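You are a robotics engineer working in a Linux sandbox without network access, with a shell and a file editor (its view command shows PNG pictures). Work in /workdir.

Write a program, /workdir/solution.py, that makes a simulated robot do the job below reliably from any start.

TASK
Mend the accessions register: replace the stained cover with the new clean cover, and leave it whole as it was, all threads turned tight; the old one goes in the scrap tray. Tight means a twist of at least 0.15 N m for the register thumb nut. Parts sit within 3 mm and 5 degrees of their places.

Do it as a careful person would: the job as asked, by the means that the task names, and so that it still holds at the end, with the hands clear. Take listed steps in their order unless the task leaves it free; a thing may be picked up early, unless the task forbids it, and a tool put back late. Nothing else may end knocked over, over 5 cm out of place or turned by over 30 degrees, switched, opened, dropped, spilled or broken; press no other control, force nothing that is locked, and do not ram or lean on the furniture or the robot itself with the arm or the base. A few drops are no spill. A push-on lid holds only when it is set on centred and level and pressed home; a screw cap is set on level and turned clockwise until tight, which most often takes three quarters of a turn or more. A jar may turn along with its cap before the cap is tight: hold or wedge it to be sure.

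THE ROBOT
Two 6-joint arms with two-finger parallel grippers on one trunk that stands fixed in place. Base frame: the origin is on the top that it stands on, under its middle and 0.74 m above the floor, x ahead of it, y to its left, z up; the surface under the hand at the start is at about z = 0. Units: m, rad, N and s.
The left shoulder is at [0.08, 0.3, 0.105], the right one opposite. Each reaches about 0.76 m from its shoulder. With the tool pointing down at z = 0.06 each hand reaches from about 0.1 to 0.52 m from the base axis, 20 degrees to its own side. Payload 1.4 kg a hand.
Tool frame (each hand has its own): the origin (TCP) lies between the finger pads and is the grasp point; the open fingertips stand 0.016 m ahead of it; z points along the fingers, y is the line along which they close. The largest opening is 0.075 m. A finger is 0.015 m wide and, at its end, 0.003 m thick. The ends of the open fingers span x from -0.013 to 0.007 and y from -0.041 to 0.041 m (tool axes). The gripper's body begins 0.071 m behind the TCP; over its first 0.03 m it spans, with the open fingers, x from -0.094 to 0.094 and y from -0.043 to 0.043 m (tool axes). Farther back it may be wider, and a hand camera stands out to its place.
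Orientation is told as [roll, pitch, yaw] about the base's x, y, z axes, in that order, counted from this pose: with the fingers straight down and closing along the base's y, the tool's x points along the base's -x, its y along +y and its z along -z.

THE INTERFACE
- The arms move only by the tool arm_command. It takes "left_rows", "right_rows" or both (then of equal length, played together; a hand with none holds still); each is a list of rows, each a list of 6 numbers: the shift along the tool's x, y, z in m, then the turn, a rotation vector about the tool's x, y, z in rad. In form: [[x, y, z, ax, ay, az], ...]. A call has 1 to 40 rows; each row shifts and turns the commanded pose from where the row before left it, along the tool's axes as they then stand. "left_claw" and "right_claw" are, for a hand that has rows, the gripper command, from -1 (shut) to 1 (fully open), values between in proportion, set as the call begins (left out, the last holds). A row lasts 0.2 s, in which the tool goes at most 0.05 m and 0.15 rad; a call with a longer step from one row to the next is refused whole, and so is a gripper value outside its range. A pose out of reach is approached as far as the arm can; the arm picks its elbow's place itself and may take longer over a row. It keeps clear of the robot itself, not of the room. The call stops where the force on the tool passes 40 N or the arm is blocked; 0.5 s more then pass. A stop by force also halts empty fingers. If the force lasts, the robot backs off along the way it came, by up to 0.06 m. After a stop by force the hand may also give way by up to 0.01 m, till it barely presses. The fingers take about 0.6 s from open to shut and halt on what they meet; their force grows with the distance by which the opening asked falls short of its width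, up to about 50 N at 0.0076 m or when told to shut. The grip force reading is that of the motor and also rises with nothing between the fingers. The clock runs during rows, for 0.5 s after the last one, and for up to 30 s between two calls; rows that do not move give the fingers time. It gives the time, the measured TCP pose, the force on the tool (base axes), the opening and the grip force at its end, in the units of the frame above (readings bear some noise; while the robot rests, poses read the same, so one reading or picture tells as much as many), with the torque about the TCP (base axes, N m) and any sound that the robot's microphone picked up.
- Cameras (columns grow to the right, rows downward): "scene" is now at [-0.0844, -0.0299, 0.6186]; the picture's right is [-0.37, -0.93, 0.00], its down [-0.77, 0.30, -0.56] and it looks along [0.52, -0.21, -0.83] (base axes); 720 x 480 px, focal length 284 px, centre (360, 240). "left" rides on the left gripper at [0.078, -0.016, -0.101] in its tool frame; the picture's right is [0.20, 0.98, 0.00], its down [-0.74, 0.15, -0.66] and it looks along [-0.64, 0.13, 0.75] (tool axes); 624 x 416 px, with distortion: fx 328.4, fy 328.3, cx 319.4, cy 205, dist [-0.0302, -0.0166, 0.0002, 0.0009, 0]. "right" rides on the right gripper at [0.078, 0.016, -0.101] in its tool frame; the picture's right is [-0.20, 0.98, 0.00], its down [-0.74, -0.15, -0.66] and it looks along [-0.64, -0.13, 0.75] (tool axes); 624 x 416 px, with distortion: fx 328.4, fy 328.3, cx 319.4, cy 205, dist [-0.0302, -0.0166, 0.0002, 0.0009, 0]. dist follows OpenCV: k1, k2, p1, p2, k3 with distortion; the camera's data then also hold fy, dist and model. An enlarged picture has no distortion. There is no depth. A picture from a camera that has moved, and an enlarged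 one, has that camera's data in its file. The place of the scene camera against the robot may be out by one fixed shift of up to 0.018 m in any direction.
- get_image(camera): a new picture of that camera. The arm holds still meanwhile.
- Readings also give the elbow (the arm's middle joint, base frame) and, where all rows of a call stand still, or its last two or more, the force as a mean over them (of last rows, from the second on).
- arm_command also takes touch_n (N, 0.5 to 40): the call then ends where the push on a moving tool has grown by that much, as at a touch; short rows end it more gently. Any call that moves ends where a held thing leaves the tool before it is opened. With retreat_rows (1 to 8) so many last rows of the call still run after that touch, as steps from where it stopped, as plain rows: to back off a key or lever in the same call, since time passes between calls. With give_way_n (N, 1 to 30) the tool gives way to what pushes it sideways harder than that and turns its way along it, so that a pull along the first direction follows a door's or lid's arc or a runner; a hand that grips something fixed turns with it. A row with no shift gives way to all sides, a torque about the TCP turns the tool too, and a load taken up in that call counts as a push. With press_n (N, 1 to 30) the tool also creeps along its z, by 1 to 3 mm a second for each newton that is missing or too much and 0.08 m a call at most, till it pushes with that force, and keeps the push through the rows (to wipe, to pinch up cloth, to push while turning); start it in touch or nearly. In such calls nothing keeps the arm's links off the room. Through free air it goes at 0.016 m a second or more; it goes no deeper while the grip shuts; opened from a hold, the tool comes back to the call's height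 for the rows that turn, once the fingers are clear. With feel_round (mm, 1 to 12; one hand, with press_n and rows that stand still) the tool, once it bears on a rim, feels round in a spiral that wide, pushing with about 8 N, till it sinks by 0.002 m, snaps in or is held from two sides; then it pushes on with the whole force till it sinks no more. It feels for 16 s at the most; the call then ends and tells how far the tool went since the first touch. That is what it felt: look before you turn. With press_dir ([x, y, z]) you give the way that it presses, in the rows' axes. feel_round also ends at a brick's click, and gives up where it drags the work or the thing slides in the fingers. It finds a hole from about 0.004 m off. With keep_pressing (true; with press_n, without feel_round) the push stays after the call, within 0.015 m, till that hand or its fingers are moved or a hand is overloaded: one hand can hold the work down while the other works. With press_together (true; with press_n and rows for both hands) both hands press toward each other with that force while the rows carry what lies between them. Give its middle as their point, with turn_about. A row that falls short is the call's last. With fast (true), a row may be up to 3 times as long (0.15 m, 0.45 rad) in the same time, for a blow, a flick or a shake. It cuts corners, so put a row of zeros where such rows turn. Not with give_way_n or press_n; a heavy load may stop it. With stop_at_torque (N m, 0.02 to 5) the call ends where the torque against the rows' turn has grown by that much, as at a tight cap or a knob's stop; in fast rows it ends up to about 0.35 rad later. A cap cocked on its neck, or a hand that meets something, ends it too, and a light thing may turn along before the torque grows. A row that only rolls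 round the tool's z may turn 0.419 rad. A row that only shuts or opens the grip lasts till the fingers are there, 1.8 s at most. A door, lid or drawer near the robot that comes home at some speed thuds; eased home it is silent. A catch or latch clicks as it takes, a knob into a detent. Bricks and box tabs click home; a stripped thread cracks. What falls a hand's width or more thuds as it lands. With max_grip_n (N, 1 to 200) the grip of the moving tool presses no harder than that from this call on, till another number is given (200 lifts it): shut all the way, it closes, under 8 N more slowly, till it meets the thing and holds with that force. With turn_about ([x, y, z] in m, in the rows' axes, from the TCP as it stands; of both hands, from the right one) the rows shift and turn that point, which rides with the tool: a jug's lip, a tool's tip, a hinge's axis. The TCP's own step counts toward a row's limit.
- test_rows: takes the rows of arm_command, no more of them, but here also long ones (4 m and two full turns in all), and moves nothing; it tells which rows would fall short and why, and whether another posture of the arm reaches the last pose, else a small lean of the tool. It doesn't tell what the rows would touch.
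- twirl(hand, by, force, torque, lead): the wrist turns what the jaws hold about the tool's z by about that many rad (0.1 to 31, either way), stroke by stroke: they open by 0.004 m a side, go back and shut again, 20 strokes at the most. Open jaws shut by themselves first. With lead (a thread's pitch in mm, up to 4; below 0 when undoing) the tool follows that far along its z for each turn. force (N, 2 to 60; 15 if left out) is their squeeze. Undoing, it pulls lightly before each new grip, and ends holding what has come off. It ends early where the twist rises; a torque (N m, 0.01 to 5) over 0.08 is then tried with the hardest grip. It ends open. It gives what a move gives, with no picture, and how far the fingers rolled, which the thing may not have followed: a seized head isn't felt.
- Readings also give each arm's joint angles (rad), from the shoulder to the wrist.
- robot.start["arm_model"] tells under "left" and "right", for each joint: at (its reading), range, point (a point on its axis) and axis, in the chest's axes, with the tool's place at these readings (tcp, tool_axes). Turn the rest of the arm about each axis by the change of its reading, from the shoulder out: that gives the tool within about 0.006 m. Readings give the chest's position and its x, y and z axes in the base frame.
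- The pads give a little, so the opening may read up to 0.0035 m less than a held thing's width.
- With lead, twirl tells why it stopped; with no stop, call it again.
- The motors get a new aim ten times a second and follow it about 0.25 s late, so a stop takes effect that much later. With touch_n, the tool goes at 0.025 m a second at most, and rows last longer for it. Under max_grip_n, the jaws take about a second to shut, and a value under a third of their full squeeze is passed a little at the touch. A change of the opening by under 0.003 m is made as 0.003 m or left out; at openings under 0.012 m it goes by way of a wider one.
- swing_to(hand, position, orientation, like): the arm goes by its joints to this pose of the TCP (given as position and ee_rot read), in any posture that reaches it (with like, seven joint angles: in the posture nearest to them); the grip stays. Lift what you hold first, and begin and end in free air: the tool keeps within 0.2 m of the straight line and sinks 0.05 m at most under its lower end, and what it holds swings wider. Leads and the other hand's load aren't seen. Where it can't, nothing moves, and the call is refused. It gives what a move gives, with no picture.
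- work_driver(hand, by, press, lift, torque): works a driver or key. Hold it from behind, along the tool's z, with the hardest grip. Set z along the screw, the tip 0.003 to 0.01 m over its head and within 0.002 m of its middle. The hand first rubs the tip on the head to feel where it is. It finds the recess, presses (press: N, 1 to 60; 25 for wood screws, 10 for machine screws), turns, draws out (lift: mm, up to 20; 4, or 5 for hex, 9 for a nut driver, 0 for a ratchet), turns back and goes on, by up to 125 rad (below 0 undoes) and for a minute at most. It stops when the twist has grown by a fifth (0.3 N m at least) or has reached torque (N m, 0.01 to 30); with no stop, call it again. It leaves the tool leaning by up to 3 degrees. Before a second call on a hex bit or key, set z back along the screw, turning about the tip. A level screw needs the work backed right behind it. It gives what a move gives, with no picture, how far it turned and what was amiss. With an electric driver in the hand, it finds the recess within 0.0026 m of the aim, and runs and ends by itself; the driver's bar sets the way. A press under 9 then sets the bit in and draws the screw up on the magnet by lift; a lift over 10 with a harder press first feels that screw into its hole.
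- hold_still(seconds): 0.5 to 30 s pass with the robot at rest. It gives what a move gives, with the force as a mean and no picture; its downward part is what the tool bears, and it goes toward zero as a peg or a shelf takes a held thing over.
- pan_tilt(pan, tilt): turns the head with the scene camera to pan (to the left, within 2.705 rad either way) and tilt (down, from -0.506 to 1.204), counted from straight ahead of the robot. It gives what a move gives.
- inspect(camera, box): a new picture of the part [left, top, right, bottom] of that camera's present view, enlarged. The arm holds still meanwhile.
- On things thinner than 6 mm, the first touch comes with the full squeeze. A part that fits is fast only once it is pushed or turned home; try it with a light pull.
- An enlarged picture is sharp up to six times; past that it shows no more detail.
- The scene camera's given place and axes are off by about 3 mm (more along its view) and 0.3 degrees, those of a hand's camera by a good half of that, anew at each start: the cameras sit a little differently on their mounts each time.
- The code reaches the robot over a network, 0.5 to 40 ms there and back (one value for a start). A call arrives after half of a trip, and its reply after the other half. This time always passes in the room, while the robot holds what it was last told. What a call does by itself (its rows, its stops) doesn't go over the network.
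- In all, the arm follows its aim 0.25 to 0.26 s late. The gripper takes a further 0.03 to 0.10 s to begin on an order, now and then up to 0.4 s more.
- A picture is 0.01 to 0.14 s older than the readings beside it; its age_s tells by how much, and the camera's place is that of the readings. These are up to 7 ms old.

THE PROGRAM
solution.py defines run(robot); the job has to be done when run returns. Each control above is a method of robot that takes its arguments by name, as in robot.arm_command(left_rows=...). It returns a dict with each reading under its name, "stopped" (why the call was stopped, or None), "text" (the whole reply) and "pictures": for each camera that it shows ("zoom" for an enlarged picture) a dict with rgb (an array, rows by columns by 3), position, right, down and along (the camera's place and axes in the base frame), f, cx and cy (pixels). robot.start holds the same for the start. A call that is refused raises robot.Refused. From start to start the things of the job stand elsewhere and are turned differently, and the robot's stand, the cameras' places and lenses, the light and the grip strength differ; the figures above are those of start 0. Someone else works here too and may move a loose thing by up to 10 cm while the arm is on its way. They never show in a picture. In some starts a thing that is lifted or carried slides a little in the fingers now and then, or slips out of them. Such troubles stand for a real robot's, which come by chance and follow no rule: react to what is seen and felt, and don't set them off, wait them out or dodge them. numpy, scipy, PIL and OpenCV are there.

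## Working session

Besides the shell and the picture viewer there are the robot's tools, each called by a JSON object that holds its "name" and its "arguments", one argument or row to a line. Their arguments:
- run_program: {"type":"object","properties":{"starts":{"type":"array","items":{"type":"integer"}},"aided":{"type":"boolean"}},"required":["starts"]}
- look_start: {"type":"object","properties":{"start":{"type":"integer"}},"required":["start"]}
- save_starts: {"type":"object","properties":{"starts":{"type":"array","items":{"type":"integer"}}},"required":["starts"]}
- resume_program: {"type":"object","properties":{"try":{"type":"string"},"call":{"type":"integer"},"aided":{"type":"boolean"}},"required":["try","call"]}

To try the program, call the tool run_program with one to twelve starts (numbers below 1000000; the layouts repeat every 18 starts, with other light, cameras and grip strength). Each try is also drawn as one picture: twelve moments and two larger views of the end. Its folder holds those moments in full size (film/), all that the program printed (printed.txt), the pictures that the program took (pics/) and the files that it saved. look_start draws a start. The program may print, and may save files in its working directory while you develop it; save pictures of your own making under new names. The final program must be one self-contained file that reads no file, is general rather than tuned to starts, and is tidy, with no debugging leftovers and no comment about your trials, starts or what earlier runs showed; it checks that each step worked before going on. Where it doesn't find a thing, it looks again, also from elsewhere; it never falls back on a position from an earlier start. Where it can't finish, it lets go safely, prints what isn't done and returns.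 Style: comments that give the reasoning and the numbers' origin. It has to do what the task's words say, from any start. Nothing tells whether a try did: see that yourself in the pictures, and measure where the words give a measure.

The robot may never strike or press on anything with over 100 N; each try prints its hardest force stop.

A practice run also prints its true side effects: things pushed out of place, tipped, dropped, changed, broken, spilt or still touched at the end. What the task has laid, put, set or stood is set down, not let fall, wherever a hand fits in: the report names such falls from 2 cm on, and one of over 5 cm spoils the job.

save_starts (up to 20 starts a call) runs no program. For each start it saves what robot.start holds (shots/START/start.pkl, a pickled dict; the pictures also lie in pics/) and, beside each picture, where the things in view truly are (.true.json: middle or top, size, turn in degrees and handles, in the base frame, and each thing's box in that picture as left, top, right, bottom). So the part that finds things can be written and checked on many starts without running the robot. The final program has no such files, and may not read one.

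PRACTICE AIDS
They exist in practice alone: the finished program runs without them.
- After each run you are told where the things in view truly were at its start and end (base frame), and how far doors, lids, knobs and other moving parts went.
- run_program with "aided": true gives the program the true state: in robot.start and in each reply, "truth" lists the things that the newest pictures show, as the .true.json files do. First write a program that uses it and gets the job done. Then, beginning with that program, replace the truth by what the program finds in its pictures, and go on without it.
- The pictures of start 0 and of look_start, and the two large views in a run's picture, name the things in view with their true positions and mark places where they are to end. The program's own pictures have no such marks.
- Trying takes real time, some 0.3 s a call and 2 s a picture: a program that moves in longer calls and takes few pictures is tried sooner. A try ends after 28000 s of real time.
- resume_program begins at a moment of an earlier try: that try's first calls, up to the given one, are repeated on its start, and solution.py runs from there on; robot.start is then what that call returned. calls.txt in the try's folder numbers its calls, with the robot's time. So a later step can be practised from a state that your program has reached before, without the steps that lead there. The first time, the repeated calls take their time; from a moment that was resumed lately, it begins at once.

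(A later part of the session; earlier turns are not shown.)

```bash
cd /workdir; cat src/p5*.py
```

```text
# ------------------------------------------------------------------- looking round and moving

# Folded up within 0.24 m of its base. Any tighter, the wrist is so near the first axis that the arm drifts round it.
REST = np.array([0, -0.4, 1.55, 1.45, np.pi / 2, 0])
POLE = np.array([(0, 0, 0.02), (-0.02, 0, 0.1), (-0.04, 0, 0.18)])          # the head's, as balls
LIKENESS = 0.44          # a thing that is half hidden scores 0.5; nothing else in view scores over 0.42
ARM_GAP = 0.014          # the robot stops by itself when the arms' balls come this near
SPACE = 0.03             # kept round a moving arm, which strays by up to 0.015 m from its path


class Bench:
    """The robot at its table: what is known of the things, and how to get about among them."""

    def __init__(self, robot):
        self.robot = robot
        self.arms = [Arm(robot, side) for side in ('left', 'right')]
        self.arms[0].other, self.arms[1].other = self.arms[::-1]
        self.room = Room()
        self.register = Thing('register', register_edges, COVER_SIZE)
        self.old = Thing('stained cover', cover_edges, COVER_SIZE)
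        self.new = Thing('clean cover', cover_edges, COVER_SIZE)
        self.tray = Thing('scrap tray', None, TRAY_HALF)
        self.nuts = [Thing('thumb nut', nut_edges, (NUT_RADIUS, NUT_RADIUS)) for _ in POSTS]
        self.top = self.old                   # the cover that is on the posts, if any
        self.turns_out = [0.0, 0.0]           # how far each nut is from its seat; None when it is off
        self.head = View(robot.start['pictures']['scene'])
        self.eye_error = None                 # how much higher the scene camera is than it says

    # ---- the scene camera

    def scene(self, around=None, span=0.36):
        """A picture from the head, or an enlarged one of that span about a point."""
        if around is None:
            view = self.head = View(self.robot.get_image(camera='scene')['pictures']['scene'])
        else:
            point = place(inv(self.head.pose), around)
            box = self.head.box(point, int(span * self.head.focal[0] / point[2]))
            view = View(self.robot.inspect(camera='scene', box=box)['pictures']['zoom'])
        view.pose[2, 3] += self.eye_error or 0
        for arm in self.arms:
            centres, radii = arm.body()
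            view.hide_balls(centres[0], radii + 0.006)
            if arm.load:
                view.hide(place(inv(view.pose) @ arm.load_pose, arm.load.corners(0.005)))
        return view

    def fit_in_scene(self, edges, guess, tilt_doubt):
        """The pose near a guess that an enlarged picture confirms, or None."""
        view = self.scene(guess[:3, 3])
        axes = np.kron(np.eye(2), view.pose[:3, :3])
        doubt = np.diag(np.array([0.008, 0.008, 0.012, tilt_doubt, tilt_doubt, 0.06]) ** 2)
        fit = Fit(view, edges, inv(view.pose) @ guess, axes.T @ doubt @ axes, tries=16)
        return view.pose @ fit.pose if fit.convincing else None

    def spot_register(self):
        overhead = Overhead(self.head, PAGES_TOP + 0.004)
        guess, score = overhead.find_cover(self.top is self.old) if self.top else overhead.find_pages()
        if not self.top and np.cos(heading(guess) - heading(self.register.pose)) < 0:
            guess = guess @ level(0 * UP, np.pi)          # the bare pages look alike from both ends
        found = self.fit_in_scene(self.register.edges, raised(guess, PAGES_TOP), 0.005) if score > LIKENESS else None
        if found is None:
            return not self.top and self.spot_cover_on_pages()
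        if self.eye_error is None:
            # The register's size in the picture tells its distance, and so the camera's true height.
            self.eye_error = PAGES_TOP - found[2, 3]
            self.head.pose[2, 3] += self.eye_error
        self.register.lies(level((*found[:2, 3], PAGES_TOP), heading(found)), 0.005)
        return True

    def spot_cover_on_pages(self):
        """A loose cover may hide the register. If it lies flat and square on it, it is on the posts."""
        for cover in (self.new, self.old):
            if self.spot_cover(cover) and cover.pose[2, 3] > 0.008 and self.register.distance(cover.pose[:3, 3]) < 0.06:
                if (abs(gap(self.register.pose, cover.pose)) < [0.008, 0.008, 0.004, 0.03, 0.03, 0.05]).all():
                    self.bind(cover)
                return True
        return False

    def cover_guesses(self, stained):
        """Poses with their score and the doubt of their tilt: flat on the table or the pages, or as after a slip."""
        for height in (0, PAGES_TOP):
            guess, score = Overhead(self.head, height + 0.005).find_cover(stained)
            yield raised(guess, height), score, 0.03
        if self.room.table.any():
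            yield *Overhead(self.head, PAGES_TOP).find_fallen_cover(stained, self.room.tall), 0.15

    def spot_cover(self, cover):
        for guess, score, tilt_doubt in self.cover_guesses(cover is self.old):
            found = self.fit_in_scene(cover_edges, guess, tilt_doubt) if score > LIKENESS else None
            if found is None:
                continue
            if found[2, 3] < 0.003 and tilt_of(found) < 0.04:
                cover.lies(level((*found[:2, 3], 0), heading(found)), 0.005)
            else:
                cover.lies(found, 0.005, tilt=0.03)
            return True
        return False

    def spot_tray(self):
        """In full view it scores over 0.8, and other things up to 0.52. A poor view can only show that it has moved."""
        found, score = Overhead(self.head, TRAY_RIM * 0.6).find_tray()
        moved = self.tray.pose is not None and 0.015 < norm(found[:2, 3] - self.tray.pose[:2, 3]) < 0.13
        if score > (0.4 if moved else 0.65):
            self.tray.lies(found, 0.004)
        return score > 0.65

    def spot_nut(self, post):
        """Check on a nut. If it is gone from its place, take the nearest one that isn't the other."""
        nut, middle = self.nuts[post], NUT_MIDDLE * UP
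        feet = [either.pose[:3, 3] if turns is None else place(self.register.pose, on_post)
                for either, turns, on_post in zip(self.nuts, self.turns_out, POSTS)]
        own, other = self.head.along_sight(np.array([feet[post], feet[1 - post]]) + middle, NUT_MIDDLE)
        overhead = Overhead(self.head, NUT_MIDDLE)
        if not overhead.seen[cells(own)]:
            return False
        found = np.insert(overhead.find_nuts(), 2, NUT_MIDDLE, axis=1)
        # The scene camera's place is out by up to 0.016 m.
        found = found[(norm(found - other, axis=1) > 0.016) & (self.room.tall[cells(found)] == 0)]
        distances = norm(found - own, axis=1)
        if not (distances < 0.3).any():
            return False
        if distances.min() > 0.016 or self.turns_out[post] is None and not nut.witness:
            self.turns_out[post] = None
            nut.lies(level(self.resting_place(found[distances.argmin()]), 0), 0.005)
        return True

    def surfaces(self):
        """The tops of the things and of the table, highest first, each as a frame with half its length and width."""
        register = self.register.pose
        tops = [(raised(register @ pose(post * [1, 1, 0]), POST_TOP - POST_CONE - PAGES_TOP), 0.006, 0.006)
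                for post in POSTS]
        for cover in (self.old, self.new):
            frame = register if cover is self.top else cover.pose
            tops += [(frame @ pose((BAR_X, 0, BAR_TOP)), BAR_HALF, HALF_WIDTH), (raised(frame, BOARD), *COVER_SIZE)]
        tops += [(register, *COVER_SIZE), (raised(self.tray.pose, TRAY_FLOOR), *TRAY_HALF), (pose(), 9, 9)]
        return sorted(tops, key=lambda top: -top[0][2, 3])

    def resting_place(self, sighted):
        """The foot of a nut whose middle shows at that point: on the highest surface in the line of sight."""
        for frame, *size in self.surfaces():
            foot = self.head.along_sight(sighted, frame[2, 3] + NUT_MIDDLE) - NUT_MIDDLE * UP
            if outside(place(inv(frame), foot), *size) < 0:
                return foot

    def spot(self, thing):
        if thing in self.nuts:
            return self.spot_nut(self.nuts.index(thing))
        if thing is self.top:
            thing.lies(self.register.pose, 0.005)
            return True
        if thing is self.register:
            return self.spot_register()
        return self.spot_tray() if thing is self.tray else self.spot_cover(thing)

    def survey(self, things):
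        """Find these things; for what is hidden, turn the head and the folded arms to either side."""
        pan, tilt = self.robot.start['head pan, tilt']
        for side in (0, 1, -1):
            for arm in self.arms:
                self.rest(arm, 0.6 * side)
            self.robot.pan_tilt(pan=pan + 0.3 * side, tilt=tilt)
            self.scene()
            # Covers and nuts are sought in relation to the register, so they wait for it.
            if self.register in things and not self.spot(self.register):
                continue
            things = [thing for thing in things if thing is not self.register and not self.spot(thing)]
            if not things:
                return
        # A nut may be under a cover that has slipped. It is sought again when it is needed.
        if things[0] not in self.nuts:
            raise Trouble(f'the {things[0].name} cannot be found')

    def bind(self, cover):
        """Note which cover is on the posts, or None."""
        self.top, self.register.edges = cover, register_edges if cover else page_edges

    # ---- routes

    def clearance(self, arm, angles, loads=None):
        """For each posture, how much room the arm has, and its load at those poses."""
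        centres, radii = arm.body(angles)
        others, other_radii = arm.other.body()
        fixed, fixed_radii = np.vstack([others[0], POLE]), np.r_[other_radii + ARM_GAP, [0.05] * len(POLE)]

        def between(points, balls, ball_radii):
            distances = cdist(points.reshape(-1, 3), balls) - ball_radii
            return distances.min(1).reshape(points.shape[:2])

        room = (np.minimum(self.room.clearance(centres), between(centres, fixed, fixed_radii)) - radii).min(1)
        room = np.minimum(room, arm.own_room(angles) + 0.005)
        if loads is not None:
            own_base = arm.base + np.outer((0.03, 0.09), UP)
            rim = (RIM * (*arm.load.half_size, 0)) @ loads[:, :3, :3].swapaxes(1, 2) + loads[:, None, :3, 3]
            free = np.minimum(between(rim, fixed, fixed_radii), between(rim, own_base, 0.055))
            room = np.minimum(room, np.minimum(free, self.room.clearance(rim)).min(1))
        return room

    @staticmethod
    def routes(arm, start, end):
        """Ways between two postures: the plain one first, then bent ones, or with the roll early or late."""
        travel = abs(end - start) / [0.09, 0.08, 0.09, 0.12, 0.12, 0.14]      # rad in a row
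        share = eased(int(1.5 * travel.max()) + 4)[:, None]
        bump = np.sin(np.pi * share) ** 0.6
        middle = (start + end) / 2
        tool = arm.tool_at(middle)[0]
        outward = spin(bearing(tool[:3, 3] - arm.base) * UP)[:, 0]
        for out, up in ((0, 0), (0, 0.04), (-0.06, 0.02), (0.05, 0), (-0.12, 0.04)):
            via, reached = arm.solve_leaning([pose(out * outward + up * UP) @ tool], 0.6)
            if out == up == 0:
                via, reached = middle, True
            for timing in (share, 1 - (1 - share) ** 2, share ** 2) if reached else ():
                path = start + share * (end - start) + bump * (via - middle)
                path[:, WRIST_ROLL] = (start + timing * (end - start))[:, WRIST_ROLL]
                yield path

    @staticmethod
    def roomiest(options):
        """Of pairs of a path and the room along it, the first that is nowhere tighter than it must be."""
        best, most = None, -np.inf
        for path, room in options:
            if room.min() > min(SPACE, room[0] - 0.004, room[-1] - 0.004):
                return path
            if room.min() > most:
                best, most = path, room.min()
        if most < -0.015:
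            raise Trouble('the way is blocked')
        return best

    def swing(self, arm, end):
        """Take an empty hand to a posture, above the low things and clear of the tall ones."""
        def options():
            for path in self.routes(arm, arm.angles, end):
                above = arm.tool_at(path)[:, 2, 3] - FINGERTIP - POST_TOP
                yield path, np.minimum(self.clearance(arm, path), above)

        if not arm.follow(self.roomiest(options())):
            raise Trouble(f'the {arm.side} arm was stopped on its way')

    def travel(self, arm, goal):
        angles, reached = arm.solve_leaning([goal], 0.7)
        if not reached[0]:
            raise Trouble(f'the {arm.side} hand cannot reach')
        self.swing(arm, angles[0])

    def rise(self, arm):
        """Straight up, till the fingertips are well over the nuts."""
        missing = POST_TOP + FINGERTIP + 0.025 - arm.tool[2, 3]
        if missing < 0.005:
            return
        try:
            arm.line(raised(arm.tool, missing), step=0.015, lean=0.5)
        except Trouble:
            # At full reach or at a joint's stop there is no straight way, but the shoulder can always lift.
            turn = (np.arange(6) == SHOULDER) * missing / norm((arm.tool[:3, 3] - arm.base)[:2])
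            arm.follow(arm.angles - eased(6)[:, None] * turn)

    def rest(self, arm, turn=0.0):
        goal = REST + [turn * np.sign(arm.chain.axes[0, 2]), 0, 0, 0, 0, 0]
        if abs(arm.angles - goal).max() > 0.1:
            self.rise(arm)
            self.swing(arm, goal)

    # ---- taking hold

    def view_of(self, arm, thing, frame):
        """A picture from the hand. A nut is small, so it takes an enlarged one."""
        view = arm.picture(frame[:3, 3] + NUT_HEIGHT * UP if thing in self.nuts else None)
        if arm.load and arm.load is not thing:
            view.hide(place(arm.held, arm.load.corners(0.001)))
        return view

    def look(self, arm, thing, tries=1):
        """Measure a thing; if it isn't just where it was, seek it 0.01 m or so round about."""
        view = self.view_of(arm, thing, thing.pose)
        if not arm.measure(thing, view, tries):
            thing.lies(thing.pose, 0.007, tilt=thing.doubt[3])
            if not arm.measure(thing, view, 30):
                raise Trouble(f'the {thing.name} is not where it was')

    def approach(self, arm, thing, grip, opening):
        """Bring the open hand to a grip that is given in the thing's frame, measuring on the way."""
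        self.rise(arm)
        arm.jaws(opening)
        self.travel(arm, raised(thing.pose @ grip, max(0.05, 0.085 - (thing.pose @ grip)[2, 3])))
        self.look(arm, thing, tries=20)
        arm.line(raised(thing.pose @ grip, 0.018), lean=0.4)
        self.look(arm, thing, tries=3)
        arm.settle(thing.pose @ grip)
        if norm(gap(arm.tool, thing.pose @ grip)[:3]) > 0.008:
            raise Trouble(f'the {arm.side} hand cannot get down to the {thing.name}')

    def take(self, arm, thing, width, force):
        """Shut the jaws on a thing, and note how it sits in them while its height is still known."""
        arm.jaws(0, force)
        # The pads give by up to 0.0035 m.
        if not width - 0.0045 < arm.width < width + 0.003:
            raise Trouble(f'the jaws missed the {thing.name}')
        thing.lies(thing.pose, 0.002, tilt=0 if thing in self.nuts else 0.01)
        self.look(arm, thing, tries=8)
        arm.load, arm.held = thing, inv(arm.camera()) @ thing.pose

    def check_load(self, arm):
        """Make sure that the load is still there, and measure it anew: it may have slid."""
        thing, down = arm.load, arm.camera()[2, :3]
        view = self.view_of(arm, thing, arm.load_pose)
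        doubts = [np.diag(np.repeat([0.003 if thing in self.nuts else 0.006, 0.05], 3) ** 2)]
        if thing in self.nuts:
            # A nut's size tells its distance only roughly, so it is first taken to have slid straight down.
            doubts.insert(0, block_diag(0.003 ** 2 * np.outer(down, down) + 0.0002 ** 2 * np.eye(3), 1e-5 * np.eye(3)))
        for doubt in doubts:
            fit = Fit(view, thing.edges, arm.held, doubt, tries=10)
            if fit.convincing and arm.width > 0.018:
                arm.held = fit.pose
                return
        raise Trouble(f'the {thing.name} has slipped')

    def carrying_height(self, load, poses):
        """Only just clear of what is beneath, so that a load that slips comes to no harm.

        The arm sways by 5 mm, and a cover's free end by twice as much.
        """
        posts = (place(self.register.pose, POSTS)[:, :2] - poses[:, None, :2, 3]) @ poses[:, :2, :2]
        rims = (RIM * (*load.half_size, 0)) @ poses[:, :3, :3].swapaxes(1, 2) + poses[:, None, :3, 3]
        beside = np.minimum(self.register.distance(rims), self.tray.distance(rims)).min(1)
        beneath = np.maximum(np.interp(outside(posts, *load.half_size).min(1), (0.035, 0.09), (POST_TOP, NUT_HEIGHT)),
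                             np.interp(beside, (0.02, 0.06), (TRAY_RIM, NUT_HEIGHT)))
        return beneath + (0.014 if load in self.nuts else 0.023)

    def lift(self, arm):
        height = self.carrying_height(arm.load, arm.load_pose[None])[0]
        arm.line(raised(arm.tool, height - arm.load_pose[2, 3]), step=0.005, lean=0.3)

    def carry(self, arm, goal):
        """Carry the load, level and low, to above a pose."""
        lean = 0.3 if arm.load in self.nuts else 0.08

        def above(poses):
            heights = self.carrying_height(arm.load, poses)
            return np.array([level((*frame[:2, 3], z), heading(frame)) for frame, z in zip(poses, heights)])

        def options():
            for path in self.routes(arm, arm.angles, end[0]):
                poses = above(arm.tool_at(path) @ inv(arm.grip))
                path, reached = arm.solve_leaning(poses @ arm.grip, lean)
                if reached.mean() > 0.9 and reached[-1]:
                    yield path[reached], self.clearance(arm, path[reached], poses[reached])

        end, reached = arm.solve_leaning(above(goal[None]) @ arm.grip, lean)
        if not reached[0]:
            raise Trouble(f'the {arm.side} hand cannot reach')
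        through = arm.follow(self.roomiest(options()))
        self.check_load(arm)
        if not through:
            raise Trouble(f'the {arm.load.name} was stopped on its way')

    def put_down(self, arm, goal, opening):
        """Lower the load to a pose, and 3 mm on so that it surely rests; let go only if it lies flat there."""
        arm.line(raised(goal, 0.004) @ arm.grip, step=0.01, touching=True)
        arm.line(raised(goal, -0.003) @ arm.grip, step=0.004, touching=True)
        self.check_load(arm)
        # At full reach the arm's errors alone seem to lift a cover's corner by up to 0.01 m.
        thing = arm.load
        rise = place(arm.load_pose, RIM * (*thing.half_size, 0))[:, 2].max() - goal[2, 3]
        if rise > (0.008 if thing in self.nuts else 0.014):
            raise Trouble(f'something is under the {thing.name}')
        self.let_go(arm, opening)
        thing.lies(level((*thing.pose[:2, 3], goal[2, 3]), heading(thing.pose)), 0.003)

    def let_go(self, arm, opening):
        """A hand that still pushed would drop onto the table as it opens."""
        thing, arm.load = arm.load, None
        thing.lies(arm.load_pose, 0.002, tilt=0.02)
        arm.relax()
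        arm.jaws(opening)
        self.rise(arm)
```

```bash
cd /workdir; cat src/p6*.py
```

```text
# ------------------------------------------------------------------------------------- the job

ATTEMPTS = 6             # at each step
OPENING = 0.052          # about a nut or the bar: 12 mm of play to either side
TIGHT = 0.38             # N m as read: up to 0.12 of it is the wrist's friction; the pads slip near 0.55
SEAT_STIFFNESS = 0.26    # N m more for each rad that a nut is turned past its seat
PEEP = 0.04              # a cover held this far along the pages lets the camera see a post behind it
BETWEEN_HOLES = np.array([BAR_X, 0, 0])
# The tool about a nut: tips just over the knurl's foot, nut in the pads' middle.
NUT_GRIP = pointing_down((NUT_HUB + 0.001 + FINGERTIP) * UP, 0) @ pose((0.002, 0, 0))
# A post's cone catches a hole from 1.2 mm off, so tries 1.7 mm apart leave no gaps.
SEARCH = np.vstack([np.zeros((1, 3)), ring(0 * UP, 0.0017, 6)[[0, 3, 1, 4, 2, 5]], np.zeros((1, 3)),
                    ring(0 * UP, 0.0032, 12)])


def bar_grips():
    """Ways to take a cover across its bar, tips 2 mm over the board, each with a cost.

    Tilting the hand along the bar, or taking it off its middle, lengthens the reach.
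    """
    for yaw, tilt, along in itertools.product((np.pi / 2, -np.pi / 2), (0, 0.15, -0.15, 0.3, -0.3, 0.45, -0.45),
                                              (0, 0.018, -0.018, 0.032, -0.032)):
        if tilt * along * yaw >= 0:
            tips = pointing_down((BAR_X, along, BOARD + 0.002), yaw) @ pose(rotation=spin((0, tilt, 0)))
            yield tips @ pose((0.002, 0, -FINGERTIP)), abs(tilt) + 15 * abs(along)


class Job(Bench):

    def __init__(self, robot):
        super().__init__(robot)
        self.worker = self.holder = None      # the arm that turns the nuts, and the other one
        self.holding = False
        self.missed = []                      # tool poses at which taking a cover has failed

    def find_things(self):
        self.survey([self.register, self.old, self.new, self.tray])
        self.room.add(Overhead(self.head, 0), [self.register, self.new, self.tray])
        # The nuts go to the arm that is nearer to the bar, or that the bar faces.
        bar = place(self.register.pose, POSTS.mean(0))
        self.worker = min(self.arms, key=lambda arm: norm(bar - arm.base) + self.register.pose[1, 0] * arm.base[1])
        self.holder = self.worker.other

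    def posts_near_first(self):
        return np.argsort(norm(place(self.register.pose, POSTS) - self.worker.base, axis=1))

    # ---- holding the register

    def hold_pose(self):
        """Shut fingertips on the cover's free end, leaning just enough to leave the other hand its room."""
        arm, register = self.holder, self.register.pose
        sweep, radii = self.worker.body(np.vstack([self.arc(post, np.linspace(0, 1, 9)) for post in (0, 1)]))
        sweep, radii = sweep.reshape(-1, 3), np.tile(radii, len(sweep)) + ARM_GAP
        turns = np.arange(12) * np.pi / 6
        goals, costs = [], []
        for y, lean, toward, yaw in itertools.product((0, 0.055, -0.055), (0.2, 0.4, 0.6, 0.8), turns, turns):
            axes = spin(lean * spin(toward * UP)[0]) @ spin(yaw * UP) @ FINGERS_DOWN
            goals.append(pose((0.085, y, BOARD), axes) @ pose((0.002, 0, -FINGERTIP)))
            costs.append(0.03 * lean + 0.1 * abs(y))
        goals, costs = np.array(goals), np.array(costs)
        angles, reached = arm.solve(register @ goals, margin=0.2)
        reached &= arm.solve(raised(register, 0.03) @ goals)[1]
        if not reached.any():
            raise Trouble('the second hand cannot reach the register')
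        goals, costs, angles = goals[reached], costs[reached], angles[reached]
        centres, own = arm.body(angles)
        apart = (cdist(centres.reshape(-1, 3), sweep) - radii).min(1).reshape(len(goals), -1) - own
        above = centres[:, -10:-4, 2] - own[-10:-4] - POST_TOP + SPACE        # wrist, body and camera
        room = np.min([apart.min(1), above.min(1), self.clearance(arm, angles)], axis=0)
        return goals[np.argmax(np.minimum(room, SPACE) - costs - 0.002 * abs(angles[:, WRIST_ROLL]))]

    def hold(self):
        """Press the register down with 12 N. It is so light that the turning hand would drag it."""
        arm, register = self.holder, self.register
        if self.holding and arm.reading('wrist_force')[2] > 7:
            return
        self.release()
        self.rest(self.worker)
        grip = self.hold_pose()
        arm.jaws(FULL_OPENING)
        spot = place(register.pose, (0.06, 0, 0.09))
        self.travel(arm, pointing_down(spot, bearing(spot - arm.base)))
        register.lies(register.pose, 0.005)
        self.look(arm, register, tries=20)
        arm.jaws(0, 20)
        self.travel(arm, raised(register.pose @ grip, 0.04))
        arm.settle(raised(register.pose @ grip, 0.012), within=0.003)
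        self.holding = True
        arm.line(raised(register.pose @ grip, -0.005), step=0.005, touching=True)
        # Each joint's spring is wound by the torque that the push needs.
        wind = arm.chain.jacobian(arm.angles, place(arm.read_pose, FINGERTIP * UP)).T @ (-12 * UP) / STIFFNESS
        goal = arm.angles + wind + np.clip(wind, -FRICTION, FRICTION)
        arm.send(arm.aim + eased(4)[:, None] * (goal - arm.aim))

    def release(self):
        if self.holding:
            self.holding = False
            self.holder.relax()
            self.rise(self.holder)

    # ---- turning nuts

    def nut_foot(self, post):
        """The middle of a nut's underside on its post.

        A seated nut is reckoned 2 mm too high: tips within 2.5 mm of the bar can catch on it.
        """
        turns = THREAD_TURNS if self.turns_out[post] is None else self.turns_out[post]
        return place(self.register.pose, POSTS[post] + PITCH * np.clip(turns, 2, THREAD_TURNS) * UP)

    def arc_poses(self, post, shares):
        """Grips about a nut, from the wrist's clockwise end (share 0) to its other end (share 1)."""
        arm, foot = self.worker, self.nut_foot(post)
        grip = arm.grip if arm.load else NUT_GRIP
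        yaws = bearing(foot - arm.base) + np.linspace(-2.2, 2.2, 111)
        angles, reached = arm.solve_leaning([level(foot, yaw) @ grip for yaw in yaws], 0.3)
        yaws = yaws[reached & (abs(angles[:, WRIST_ROLL]) < arm.chain.high[WRIST_ROLL] - 0.07)]
        if len(yaws) < 60 or np.diff(yaws).max() > 0.05:
            raise Trouble('a thumb nut is out of reach')
        return np.array([level(foot, yaw) @ grip for yaw in yaws[0] + np.asarray(shares) * np.ptp(yaws)])

    def arc(self, post, shares, lift=0.0):
        poses = self.arc_poses(post, shares)
        poses[:, 2, 3] += lift
        angles, reached = self.worker.solve_leaning(poses, 0.4)
        return angles[reached]

    def share_now(self, post):
        ends = tool_yaw(self.arc_poses(post, (0, 0.5, 1)))
        return 0.5 + wrap(tool_yaw(self.worker.tool) - ends[1]) / ((ends[2] - ends[0]) % (2 * np.pi))

    def viewing_grip(self, post):
        """The grip, in the register's frame, at which the hand is upright and its camera faces the cover."""
        shares = np.linspace(0.2, 0.8, 13)
        poses = self.arc_poses(post, shares)
        upright = self.worker.solve(raised(poses, 0.012), margin=0.08)[1]
        grips = inv(self.register.pose) @ poses
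        facing = grips[:, :2, 0] @ POSTS[post, :2] / norm(POSTS[post, :2])
        return grips[np.argmax(3 * upright + facing - 2 * abs(shares - 0.5))]

    def reach_nut(self, post):
        self.hold()
        self.register.lies(self.register.pose, 0.003)
        self.approach(self.worker, self.register, self.viewing_grip(post), OPENING)

    def swing_round(self, post, share, lift, **options):
        """Take the hand along its arc to that share; a second time if the first is cut short."""
        for _ in range(2):
            start = self.share_now(post)
            steps = eased(int((14 if options.get('fast') else 36) * abs(share - start)) + 2)
            if self.worker.follow(self.arc(post, start + steps * (share - start), lift(steps)), **options):
                return
        if abs(self.share_now(post) - share) > 0.05:
            raise Trouble('the hand was stopped as it turned')

    def wind_back(self, post, share):
        """Open the jaws and swing them round the nut, 5 mm higher on the way so as not to catch the bar."""
        arm, goal = self.worker, self.arc_poses(post, [share])[0]
        self.swing_round(post, share, lambda steps: np.minimum(0.02 * np.sin(np.pi * steps), 0.005),
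                         opening=OPENING, wait=1, fast=True)
        # A free swing ends within 6 mm of its goal.
        if norm(gap(arm.tool, goal)[:3]) > 0.012:
            raise Trouble('a finger has caught on the register')
        # The register creeps a little with each stroke. Not every view shows enough of it.
        arm.measure(self.register, arm.picture())
        arm.settle(self.arc_poses(post, [share])[0], within=0.003)

    def grip_nut(self, force):
        """The pads give a little. Jaws that are too low read the bar's width, which is 3.6 mm more."""
        self.worker.jaws(0, force)
        if not -0.004 < self.worker.width - 2 * NUT_RADIUS < 0.0018:
            raise Trouble('the jaws missed a thumb nut')

    def stroke(self, post, share, fast=False):
        """Turn the gripped nut till the wrist is at that share of its arc."""
        arm = self.worker
        before = tool_yaw(arm.tool) - bearing(self.nut_foot(post) - arm.base)
        self.swing_round(post, share, lambda steps: 0, touching=True, fast=fast)
        after = tool_yaw(arm.tool) - bearing(self.nut_foot(post) - arm.base)
        self.turns_out[post] += (wrap(after) - wrap(before)) / (2 * np.pi)

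    def comes_off(self):
        """Pull the gripped nut up by 12 mm. The register may come along, so the camera tells if it stays behind."""
        arm, register = self.worker, self.register
        start, lying = arm.tool, register.pose
        arm.line(raised(start, 0.012), step=0.004, lean=0.3, touching=True)
        if arm.width < 0.018:
            raise Trouble('a thumb nut has slipped')
        register.lies(lying, 0.002, tilt=0.04)
        seen = arm.measure(register, self.view_of(arm, register, lying), tries=10)
        risen = (inv(register.pose) @ arm.tool - inv(lying) @ start)[2, 3]
        register.lies(lying, 0.002)
        # Unseen, the arm's own yielding must tell: the register's weight holds it back by 5 mm or more.
        if risen > (0.004 if seen else 0.008):
            return True
        arm.line(start, step=0.004, lean=0.3, touching=True)
        return False

    def unscrew(self, post):
        """Ends with the free nut in the jaws."""
        arm = self.worker
        while self.turns_out[post] < 3 * THREAD_TURNS:
            self.wind_back(post, 0)
            self.grip_nut(30)
            self.stroke(post, 1, fast=True)
            if self.turns_out[post] > THREAD_TURNS and self.comes_off():
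                self.turns_out[post] = None
                arm.load, arm.held = self.nuts[post], inv(NUT_GRIP @ arm.mount)
                self.lift(arm)
                # Turned back here, where that is known to clear the other arm.
                height = arm.load_pose[2, 3] - self.nut_foot(post)[2]
                self.swing_round(post, 0.5, lambda steps: height)
                self.check_load(arm)
                return
        raise Trouble('a thumb nut does not come off')

    @property
    def twist(self):
        """How hard the nut resists a clockwise turn."""
        return self.worker.reading('moment')[2]

    def tighten(self, post):
        """Turn the gripped nut on in small steps till it is tight, with a new grip where the arc ends."""
        step = 0.08
        self.grip_nut(50)
        while self.turns_out[post] > -THREAD_TURNS:
            # The whole arc is about 4 rad.
            if self.share_now(post) < step / 4:
                self.wind_back(post, 1)
                self.grip_nut(50)
                step = 0.08
            self.stroke(post, self.share_now(post) - step / 4)
            if self.twist > TIGHT:
                return
            step = np.clip((TIGHT - self.twist) / SEAT_STIFFNESS, 0.1, 0.8)
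        raise Trouble('a thumb nut does not get tight')

    def screw_down(self, post):
        """Run a nut down in quick strokes till it resists or the next one could reach its seat; then tighten it."""
        while self.turns_out[post] > 0.8 and self.twist < 0.2:
            self.wind_back(post, 1)
            self.grip_nut(30)
            self.stroke(post, 0, fast=True)
        self.tighten(post)
        if self.turns_out[post] > THREAD_TURNS / 2:
            self.unscrew(post)
            raise Trouble('a thumb nut was tight before it was down')
        self.turns_out[post] = 0.0

    def leave_nut(self):
        self.worker.jaws(OPENING)
        self.rise(self.worker)

    # ---- moving nuts

    def loose_nuts(self):
        return [nut for nut, turns in zip(self.nuts, self.turns_out) if turns is None and nut is not self.worker.load]

    def parking_place(self):
        """The nearest bit of table with room for the hand, and by preference one that is seen to be bare."""
        arm, overhead = self.worker, Overhead(self.scene(), 0)
        taken = binary_opening(overhead.seen & ~overhead.wood) | ~self.room.table
        free = np.min([thing.distance(GRID) for thing in (self.register, self.new, self.tray, *self.loose_nuts())]
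                      + [CELL * distance_transform_edt(~taken) + 0.01], axis=0)
        radius = norm(GRID - arm.base[:2], axis=2)
        fits = (free > 0.045) & (radius > 0.19) & (radius < 0.4)
        spots = np.insert(GRID[fits][::5], 2, 0, axis=1)
        grips = np.array([level(spot, bearing(spot - arm.base)) for spot in spots]).reshape(-1, 4, 4) @ NUT_GRIP
        angles, reached = arm.solve(grips)
        if not reached.any():
            raise Trouble('there is no room to put a nut down')
        unseen = distance_transform_edt(overhead.seen)[cells(spots)] * CELL < 0.02
        room = np.minimum(self.clearance(arm, angles), 1.5 * SPACE)
        return grips[np.argmin(norm(spots - arm.tool[:3, 3], axis=1) + 0.1 * unseen - 10 * room + ~reached)]

    def park_nut(self):
        arm, nut = self.worker, self.worker.load
        goal = self.parking_place() @ inv(NUT_GRIP)
        self.carry(arm, goal)
        self.put_down(arm, goal, OPENING)
        self.look(arm, nut, tries=20)

    def pick_nut(self, nut):
        """The hand is turned about the nut only as far as it must be to give the fingers room."""
        arm, foot = self.worker, nut.pose[:3, 3]
        turns = np.linspace(-1.6, 1.6, 9)
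        frames = np.array([level(foot, bearing(foot - arm.base) + turn) for turn in turns])
        angles, reached = arm.solve_leaning(frames @ NUT_GRIP, 0.3)
        fingers = foot + frames[:, None, :3, 1] * [[-0.03], [0.03]]
        beside = [thing for thing in (self.register, self.old, self.new, self.tray, *self.loose_nuts())
< truncated lines 291-355 >
...  def tighten_in_turn(self):
        """Each nut squeezes the pages and so slackens the other: go on till one needs hardly any more."""
        for post in np.tile(self.posts_near_first()[::-1], 2):
            self.reach_nut(post)
            self.turns_out[post] = 0.0
            self.tighten(post)
            self.leave_nut()
            if -self.turns_out[post] * 2 * np.pi * SEAT_STIFFNESS < 0.08:
                break

    # ---- moving covers

    def grip_costs(self, arm, covers):
        """For each cover pose and each grip, the cost of working there; infinite if out of reach."""
        grips, costs = map(np.array, zip(*bar_grips()))
        lifted = covers.copy()
        lifted[:, 2, 3] = np.maximum(self.carrying_height(self.new, covers), covers[:, 2, 3] + 0.015)
        angles, reached = arm.solve((lifted[:, None] @ grips).reshape(-1, 4, 4), margin=0.07)
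        result = np.full(len(reached), np.inf)
        which = np.flatnonzero(reached)
        if len(which):
            low, reached = arm.solve(covers[which // len(grips)] @ grips[which % len(grips)], margin=0.07)
            own_room = arm.own_room(low)
            cramped = np.maximum(SPACE - np.minimum(self.clearance(arm, angles[which]), own_room + 0.005), 0)
            result[which] = np.where(reached & (own_room > 0.004), costs[which % len(grips)] + 25 * cramped, np.inf)
        return result.reshape(len(covers), -1)

    def on_pages(self):
        """Shifted by 0.08 m, a cover is clear of the posts and its middle still 0.02 m within the pages' end."""
        return [self.register.pose @ pose((shift, 0, 0)) for shift in (0.06, 0.08)]

    def table_room(self, cover, poses):
        """How far a cover at these poses is from the other things, the robot's feet and the table's edge."""
        rims = COVER_RIM @ poses[:, :3, :3].swapaxes(1, 2) + poses[:, None, :3, 3]
        rooms = [np.where(self.room.table[cells(rims)], self.room.clearance(rims), -1).min(1)]
        rooms += [thing.distance(rims).min(1) for thing in (self.register, self.tray, self.old, self.new)
                  if thing is not cover and thing is not self.top]
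        round_things = [(nut.pose[:3, 3], NUT_RADIUS) for nut in self.loose_nuts()]
        for point, radius in round_things + [(POLE[0], 0.05)] + [(arm.base, 0.085) for arm in self.arms]:
            local = ((point - poses[:, :3, 3])[:, None] @ poses[:, :3, :3])[:, 0]
            rooms.append(outside(local, *COVER_SIZE) - radius)
        return np.min(rooms, axis=0)

    def stopovers(self, cover):
        """Poses at which a cover can be laid down for a new grip: on bare table, or on the bare pages."""
        steps = np.arange(-0.16, 0.161, 0.04)
        poses = np.array([level((*(cover.pose[:2, 3] + (x, y)), 0), yaw)
                          for x in steps for y in steps for yaw in np.arange(16) * np.pi / 8])
        return np.array([*poses[self.table_room(cover, poses) > 0.025], *self.on_pages()])

    def plan(self, cover, goals):
        """The arm, grip and pose for a cover's next move to one of the goals, and whether it is the last.

        A goal is a row of poses that one grip must reach.
        """
        grips = np.array([grip for grip, _ in bar_grips()])
        shunned = sum(0.5 * (abs(cover.pose @ grips - tool) < 0.02).all((1, 2)) for tool in self.missed)
        here = {arm: self.grip_costs(arm, cover.pose[None])[0] + shunned for arm in self.arms}
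        there = {arm: np.array([self.grip_costs(arm, goal).max(0) for goal in goals]) for arm in self.arms}
        arm = min(self.arms, key=lambda either: (here[either] + there[either]).min())
        costs = here[arm] + there[arm]
        goal, grip = np.unravel_index(costs.argmin(), costs.shape)
        best, least = (arm, grips[grip], goals[goal, 0], True), costs.min()
        # Laying the cover down on the way is worth it only to avoid a very awkward grip.
        if least > 1.5:
            stops = self.stopovers(cover)
            at_stop = {arm: self.grip_costs(arm, stops) for arm in self.arms}
            onward = np.min([(at_stop[arm] + there[arm].min(0)).min(1) for arm in self.arms], axis=0)
            onward += 1 + np.array([norm(gap(cover.pose, stop) * [2, 2, 0, 0, 0, 0.2]) for stop in stops])
            for arm in self.arms:
                costs = here[arm] + at_stop[arm] + onward[:, None]
                stop, grip = np.unravel_index(costs.argmin(), costs.shape)
                if costs.min() < least:
                    best, least = (arm, grips[grip], stops[stop], False), costs.min()
        if least == np.inf:
            raise Trouble(f'the {cover.name} is out of reach')
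        return best

    def pick_cover(self, arm, cover, grip):
        self.rest(arm.other)
        # On the register, the pages hide the edges of the board.
        cover.edges = register_edges if cover.pose[2, 3] > 0.015 else cover_edges
        cover.doubt, cover.witness = np.maximum(cover.doubt, [0.005, 0.005, 0, 0, 0, 0.03]), None
        self.approach(arm, cover, grip, OPENING)
        self.take(arm, cover, 2 * BAR_HALF, 50)
        if cover is self.top:
            self.register.lies(level((*cover.pose[:2, 3], PAGES_TOP), heading(cover.pose)), 0.003)
            cover.pose = self.on_pages()[0]        # where to lay it if it has to be put back
            self.bind(None)
        self.lift(arm)
        cover.edges = cover_edges
        self.check_load(arm)

    def bring(self, cover, goals):
        """Get a cover into a hand that can take it to one of the goals. Returns that arm and goal."""
        self.draw_near(cover)
        for _ in range(3):
            arm, grip, goal, last = self.plan(cover, goals)
            self.missed.append(cover.pose @ grip)
            self.pick_cover(arm, cover, grip)
            self.missed.pop()
            if last:
                return arm, goal
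            self.carry(arm, goal)
            self.put_down(arm, goal, OPENING)
            self.rest(arm)
        raise Trouble(f'the {cover.name} cannot be brought to its place')

    def slide_plan(self, cover):
        """The arm, its grip on the board and the shift that bring a cover's bar well within reach, if that helps."""
        arm = min(self.arms, key=lambda either: norm(cover.pose[:3, 3] - either.base))
        as_it_lies = min(self.grip_costs(either, cover.pose[None]).min() for either in self.arms)
        if cover.pose[2, 3] > 0.002 or as_it_lies < 0.5:
            return None
        shifts = np.vstack([ring(0 * UP, radius) for radius in np.arange(0.03, 0.19, 0.03)])
        goals, halfway = (np.array([pose(part * shift) @ cover.pose for shift in shifts]) for part in (1, 0.5))
        least = min(self.table_room(cover, cover.pose[None])[0], 0.02)
        free = np.minimum(self.table_room(cover, goals), self.table_room(cover, halfway)) >= least
        costs = np.where(free, self.grip_costs(arm, goals).min(1) + 3 * norm(shifts, axis=1), np.inf)
        # The fingers are to press as near to the cover's middle as they can, with the camera facing it.
        grips = np.array([pointing_down((x, y, BOARD + FINGERTIP), yaw) for x in (0, 0.04, 0.08, -0.04)
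                          for y in (0, 0.03, -0.03) for yaw in np.arange(8) * np.pi / 4])
        awkward = 5 * norm(grips[:, :2, 3], axis=1) + 2 * (grips[:, :2, 0] * grips[:, :2, 3]).sum(1)
        for frame in (cover.pose, goals[costs.argmin()]):
            angles, reached = arm.solve(frame @ grips, margin=0.15)
            awkward += np.where(reached, 25 * np.maximum(SPACE - self.clearance(arm, angles), 0), np.inf)
        if costs.min() < as_it_lies and awkward.min() < np.inf:
            return arm, grips[awkward.argmin()], shifts[costs.argmin()]
        return None

    def draw_near(self, cover):
        """Press the open fingertips on a cover whose bar is too near or too far, and drag it over the table."""
        for _ in range(2):
            move = self.slide_plan(cover)
            if move is None:
                return
            arm, grip, shift = move
            self.rest(arm.other)
            self.approach(arm, cover, raised(grip, 0.004), OPENING)
            # Aimed 8 mm too low, the arm presses with about 5 N; the drag then leaves it 0.02 m behind its aim.
            start, far = arm.tool, shift * (1 + 0.02 / norm(shift))
            steps = np.vstack([np.outer(eased(3), -0.008 * UP), np.outer(eased(20), far) - 0.008 * UP])
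            path, reached = arm.solve_leaning([pose(step) @ cover.pose @ grip for step in steps], 0.1)
            arm.follow(path[reached], touching=True)
            cover.lies(pose(gap(start, arm.tool)[:3] * [1, 1, 0]) @ cover.pose, 0.005)
            self.rise(arm)
            self.look(arm, cover, tries=20)

    def over_posts(self):
        return np.array([[self.register.pose @ pose((PEEP, 0, 0)), self.register.pose]])

    def in_tray(self):
        """Shifted toward its free end, a cover leaves the outer finger room inside the rim."""
        return np.array([[self.tray.pose @ level(TRAY_FLOOR * UP, yaw) @ pose((0.006, 0, 0))] for yaw in (0, np.pi)])

    def draw_near_new_cover(self):
        """Done first, while no nuts lie in its way; and no nut comes off unless the job can be finished."""
        self.draw_near(self.new)
        self.plan(self.new, self.over_posts())

    def old_cover_is_scrapped(self):
        """Flat, and within the tray's outline."""
        rim = place(self.old.pose, COVER_RIM)
        return self.top is not self.old and self.tray.distance(rim).max() < 0.002 and rim[:, 2].max() < 0.016

    def scrap_old_cover(self):
        self.release()
        self.survey([self.register, self.old, self.new, self.tray])
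        if self.old_cover_is_scrapped():
            return
        arm, goal = self.bring(self.old, self.in_tray())
        for _ in range(3):
            self.carry(arm, goal)
            # The tray may have been moved meanwhile; its rim shows all round the cover.
            self.scene()
            self.spot_tray()
            before, goal = goal, min(self.in_tray()[:, 0], key=lambda frame: abs(gap(goal, frame)[5]))
            if norm(gap(before, goal)[:2]) < 0.01:
                break
        self.put_down(arm, goal, 0.04)
        self.survey([self.register, self.old, self.new, self.tray])
        if not self.old_cover_is_scrapped():
            raise Trouble('the stained cover is not in the tray')

    def slide_down(self, arm):
        """Lower a cover whose holes have found the posts, 6 mm at a time: pushed harder, it binds on them."""
        for _ in range(10):
            middle = place(arm.load_pose, BETWEEN_HOLES)
            flat = level(middle, heading(self.register.pose)) @ pose(-BETWEEN_HOLES)
            if middle[2] < PAGES_TOP + 0.004:
                self.register.lies(raised(flat, PAGES_TOP - middle[2]), 0.003)
                return True
            arm.jiggle(raised(flat, -0.006) @ arm.grip)
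        return False

    def fit_new_cover(self):
        if self.top is self.new:
            return
        register = self.register
        arm, _ = self.bring(self.new, self.over_posts())
        for offset in SEARCH:
            self.carry(arm, self.over_posts()[0, 0])
            register.lies(register.pose, 0.004)
            self.look(arm, register, tries=30)
            on_tips = raised(register.pose, POST_TOP - PAGES_TOP) @ pose(offset)
            arm.settle(raised(on_tips, 0.007) @ arm.grip)
            arm.take_aim(on_tips, BETWEEN_HOLES)
            arm.dip(on_tips, BETWEEN_HOLES, 0.008)
            self.check_load(arm)
            if place(arm.load_pose, BETWEEN_HOLES)[2] < POST_TOP - 0.0035 and self.slide_down(arm):
                self.put_down(arm, register.pose, OPENING)
                self.bind(self.new)
                self.look(arm, register, tries=20)
                return
            self.lift(arm)
        raise Trouble('the clean cover does not go on the posts')

    # ---- ending, and starting afresh

    def check_all(self):
        """With the hands folded away, see that all is where it belongs."""
        self.release()
        self.survey([self.register, self.old, self.tray])
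        if not self.old_cover_is_scrapped():
            self.scrap_old_cover()

    def set_down(self, arm):
        """Put a load where it can safely lie; failing that, lower it on the spot till it touches."""
        try:
            self.check_load(arm)
            self.lift(arm)
            if arm.load in self.nuts:
                self.park_nut()
            else:
                goal = arm.load.pose
                self.carry(arm, goal)
                self.put_down(arm, goal, OPENING)
        except Trouble:
            if arm.load and arm.width > 0.018:
                arm.line(raised(arm.tool, -arm.load_pose[2, 3]), step=0.004, lean=0.3, touching=True, touch_n=8)
            if arm.load:
                self.let_go(arm, OPENING)

    def free_hands(self):
        for arm in self.arms:
            if arm.load in self.nuts and self.turns_out[self.nuts.index(arm.load)] is not None:
                arm.load = None               # it may be on its thread
            if arm.load:
                self.set_down(arm)
            elif not (self.holding and arm is self.holder):
                if arm.width < OPENING - 0.005:
                    arm.jaws(OPENING)
                self.rise(arm)
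        self.release()

    def start_afresh(self):
        """After a trouble: empty the hands and find everything anew."""
        self.free_hands()
        if self.worker:
            self.survey([self.register, self.old, self.new, self.tray, *self.nuts])
            self.clear_nuts_away()

    def attempt(self, step):
        """Every step can be taken up again from wherever a trouble has left it."""
        for retry in range(ATTEMPTS):
            try:
                if retry:
                    self.start_afresh()
                step()
                return True
            except (Trouble, self.robot.Refused) as trouble:
                print(f'Trouble: {trouble}')
        return False


def run(robot):
    job = Job(robot)
    steps = [('finding the parts', job.find_things),
             ('getting the clean cover within reach', job.draw_near_new_cover),
             ('taking the thumb nuts off', job.take_nuts_off),
             ('laying the stained cover in the scrap tray', job.scrap_old_cover),
             ('fitting the clean cover', job.fit_new_cover),
             ('screwing the thumb nuts on', job.put_nuts_on),
             ('tightening them in turn', job.tighten_in_turn),
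             ('the last check', job.check_all)]
    while steps and job.attempt(steps[0][1]):
        steps.pop(0)
    if not steps:
        print('The register is mended and the stained cover is in the scrap tray.')
        return
    try:
        job.free_hands()
    except (Trouble, robot.Refused) as trouble:
        print(f'Trouble: {trouble}')
    print('Not done: ' + '; '.join(name for name, _ in steps) + '.')
```

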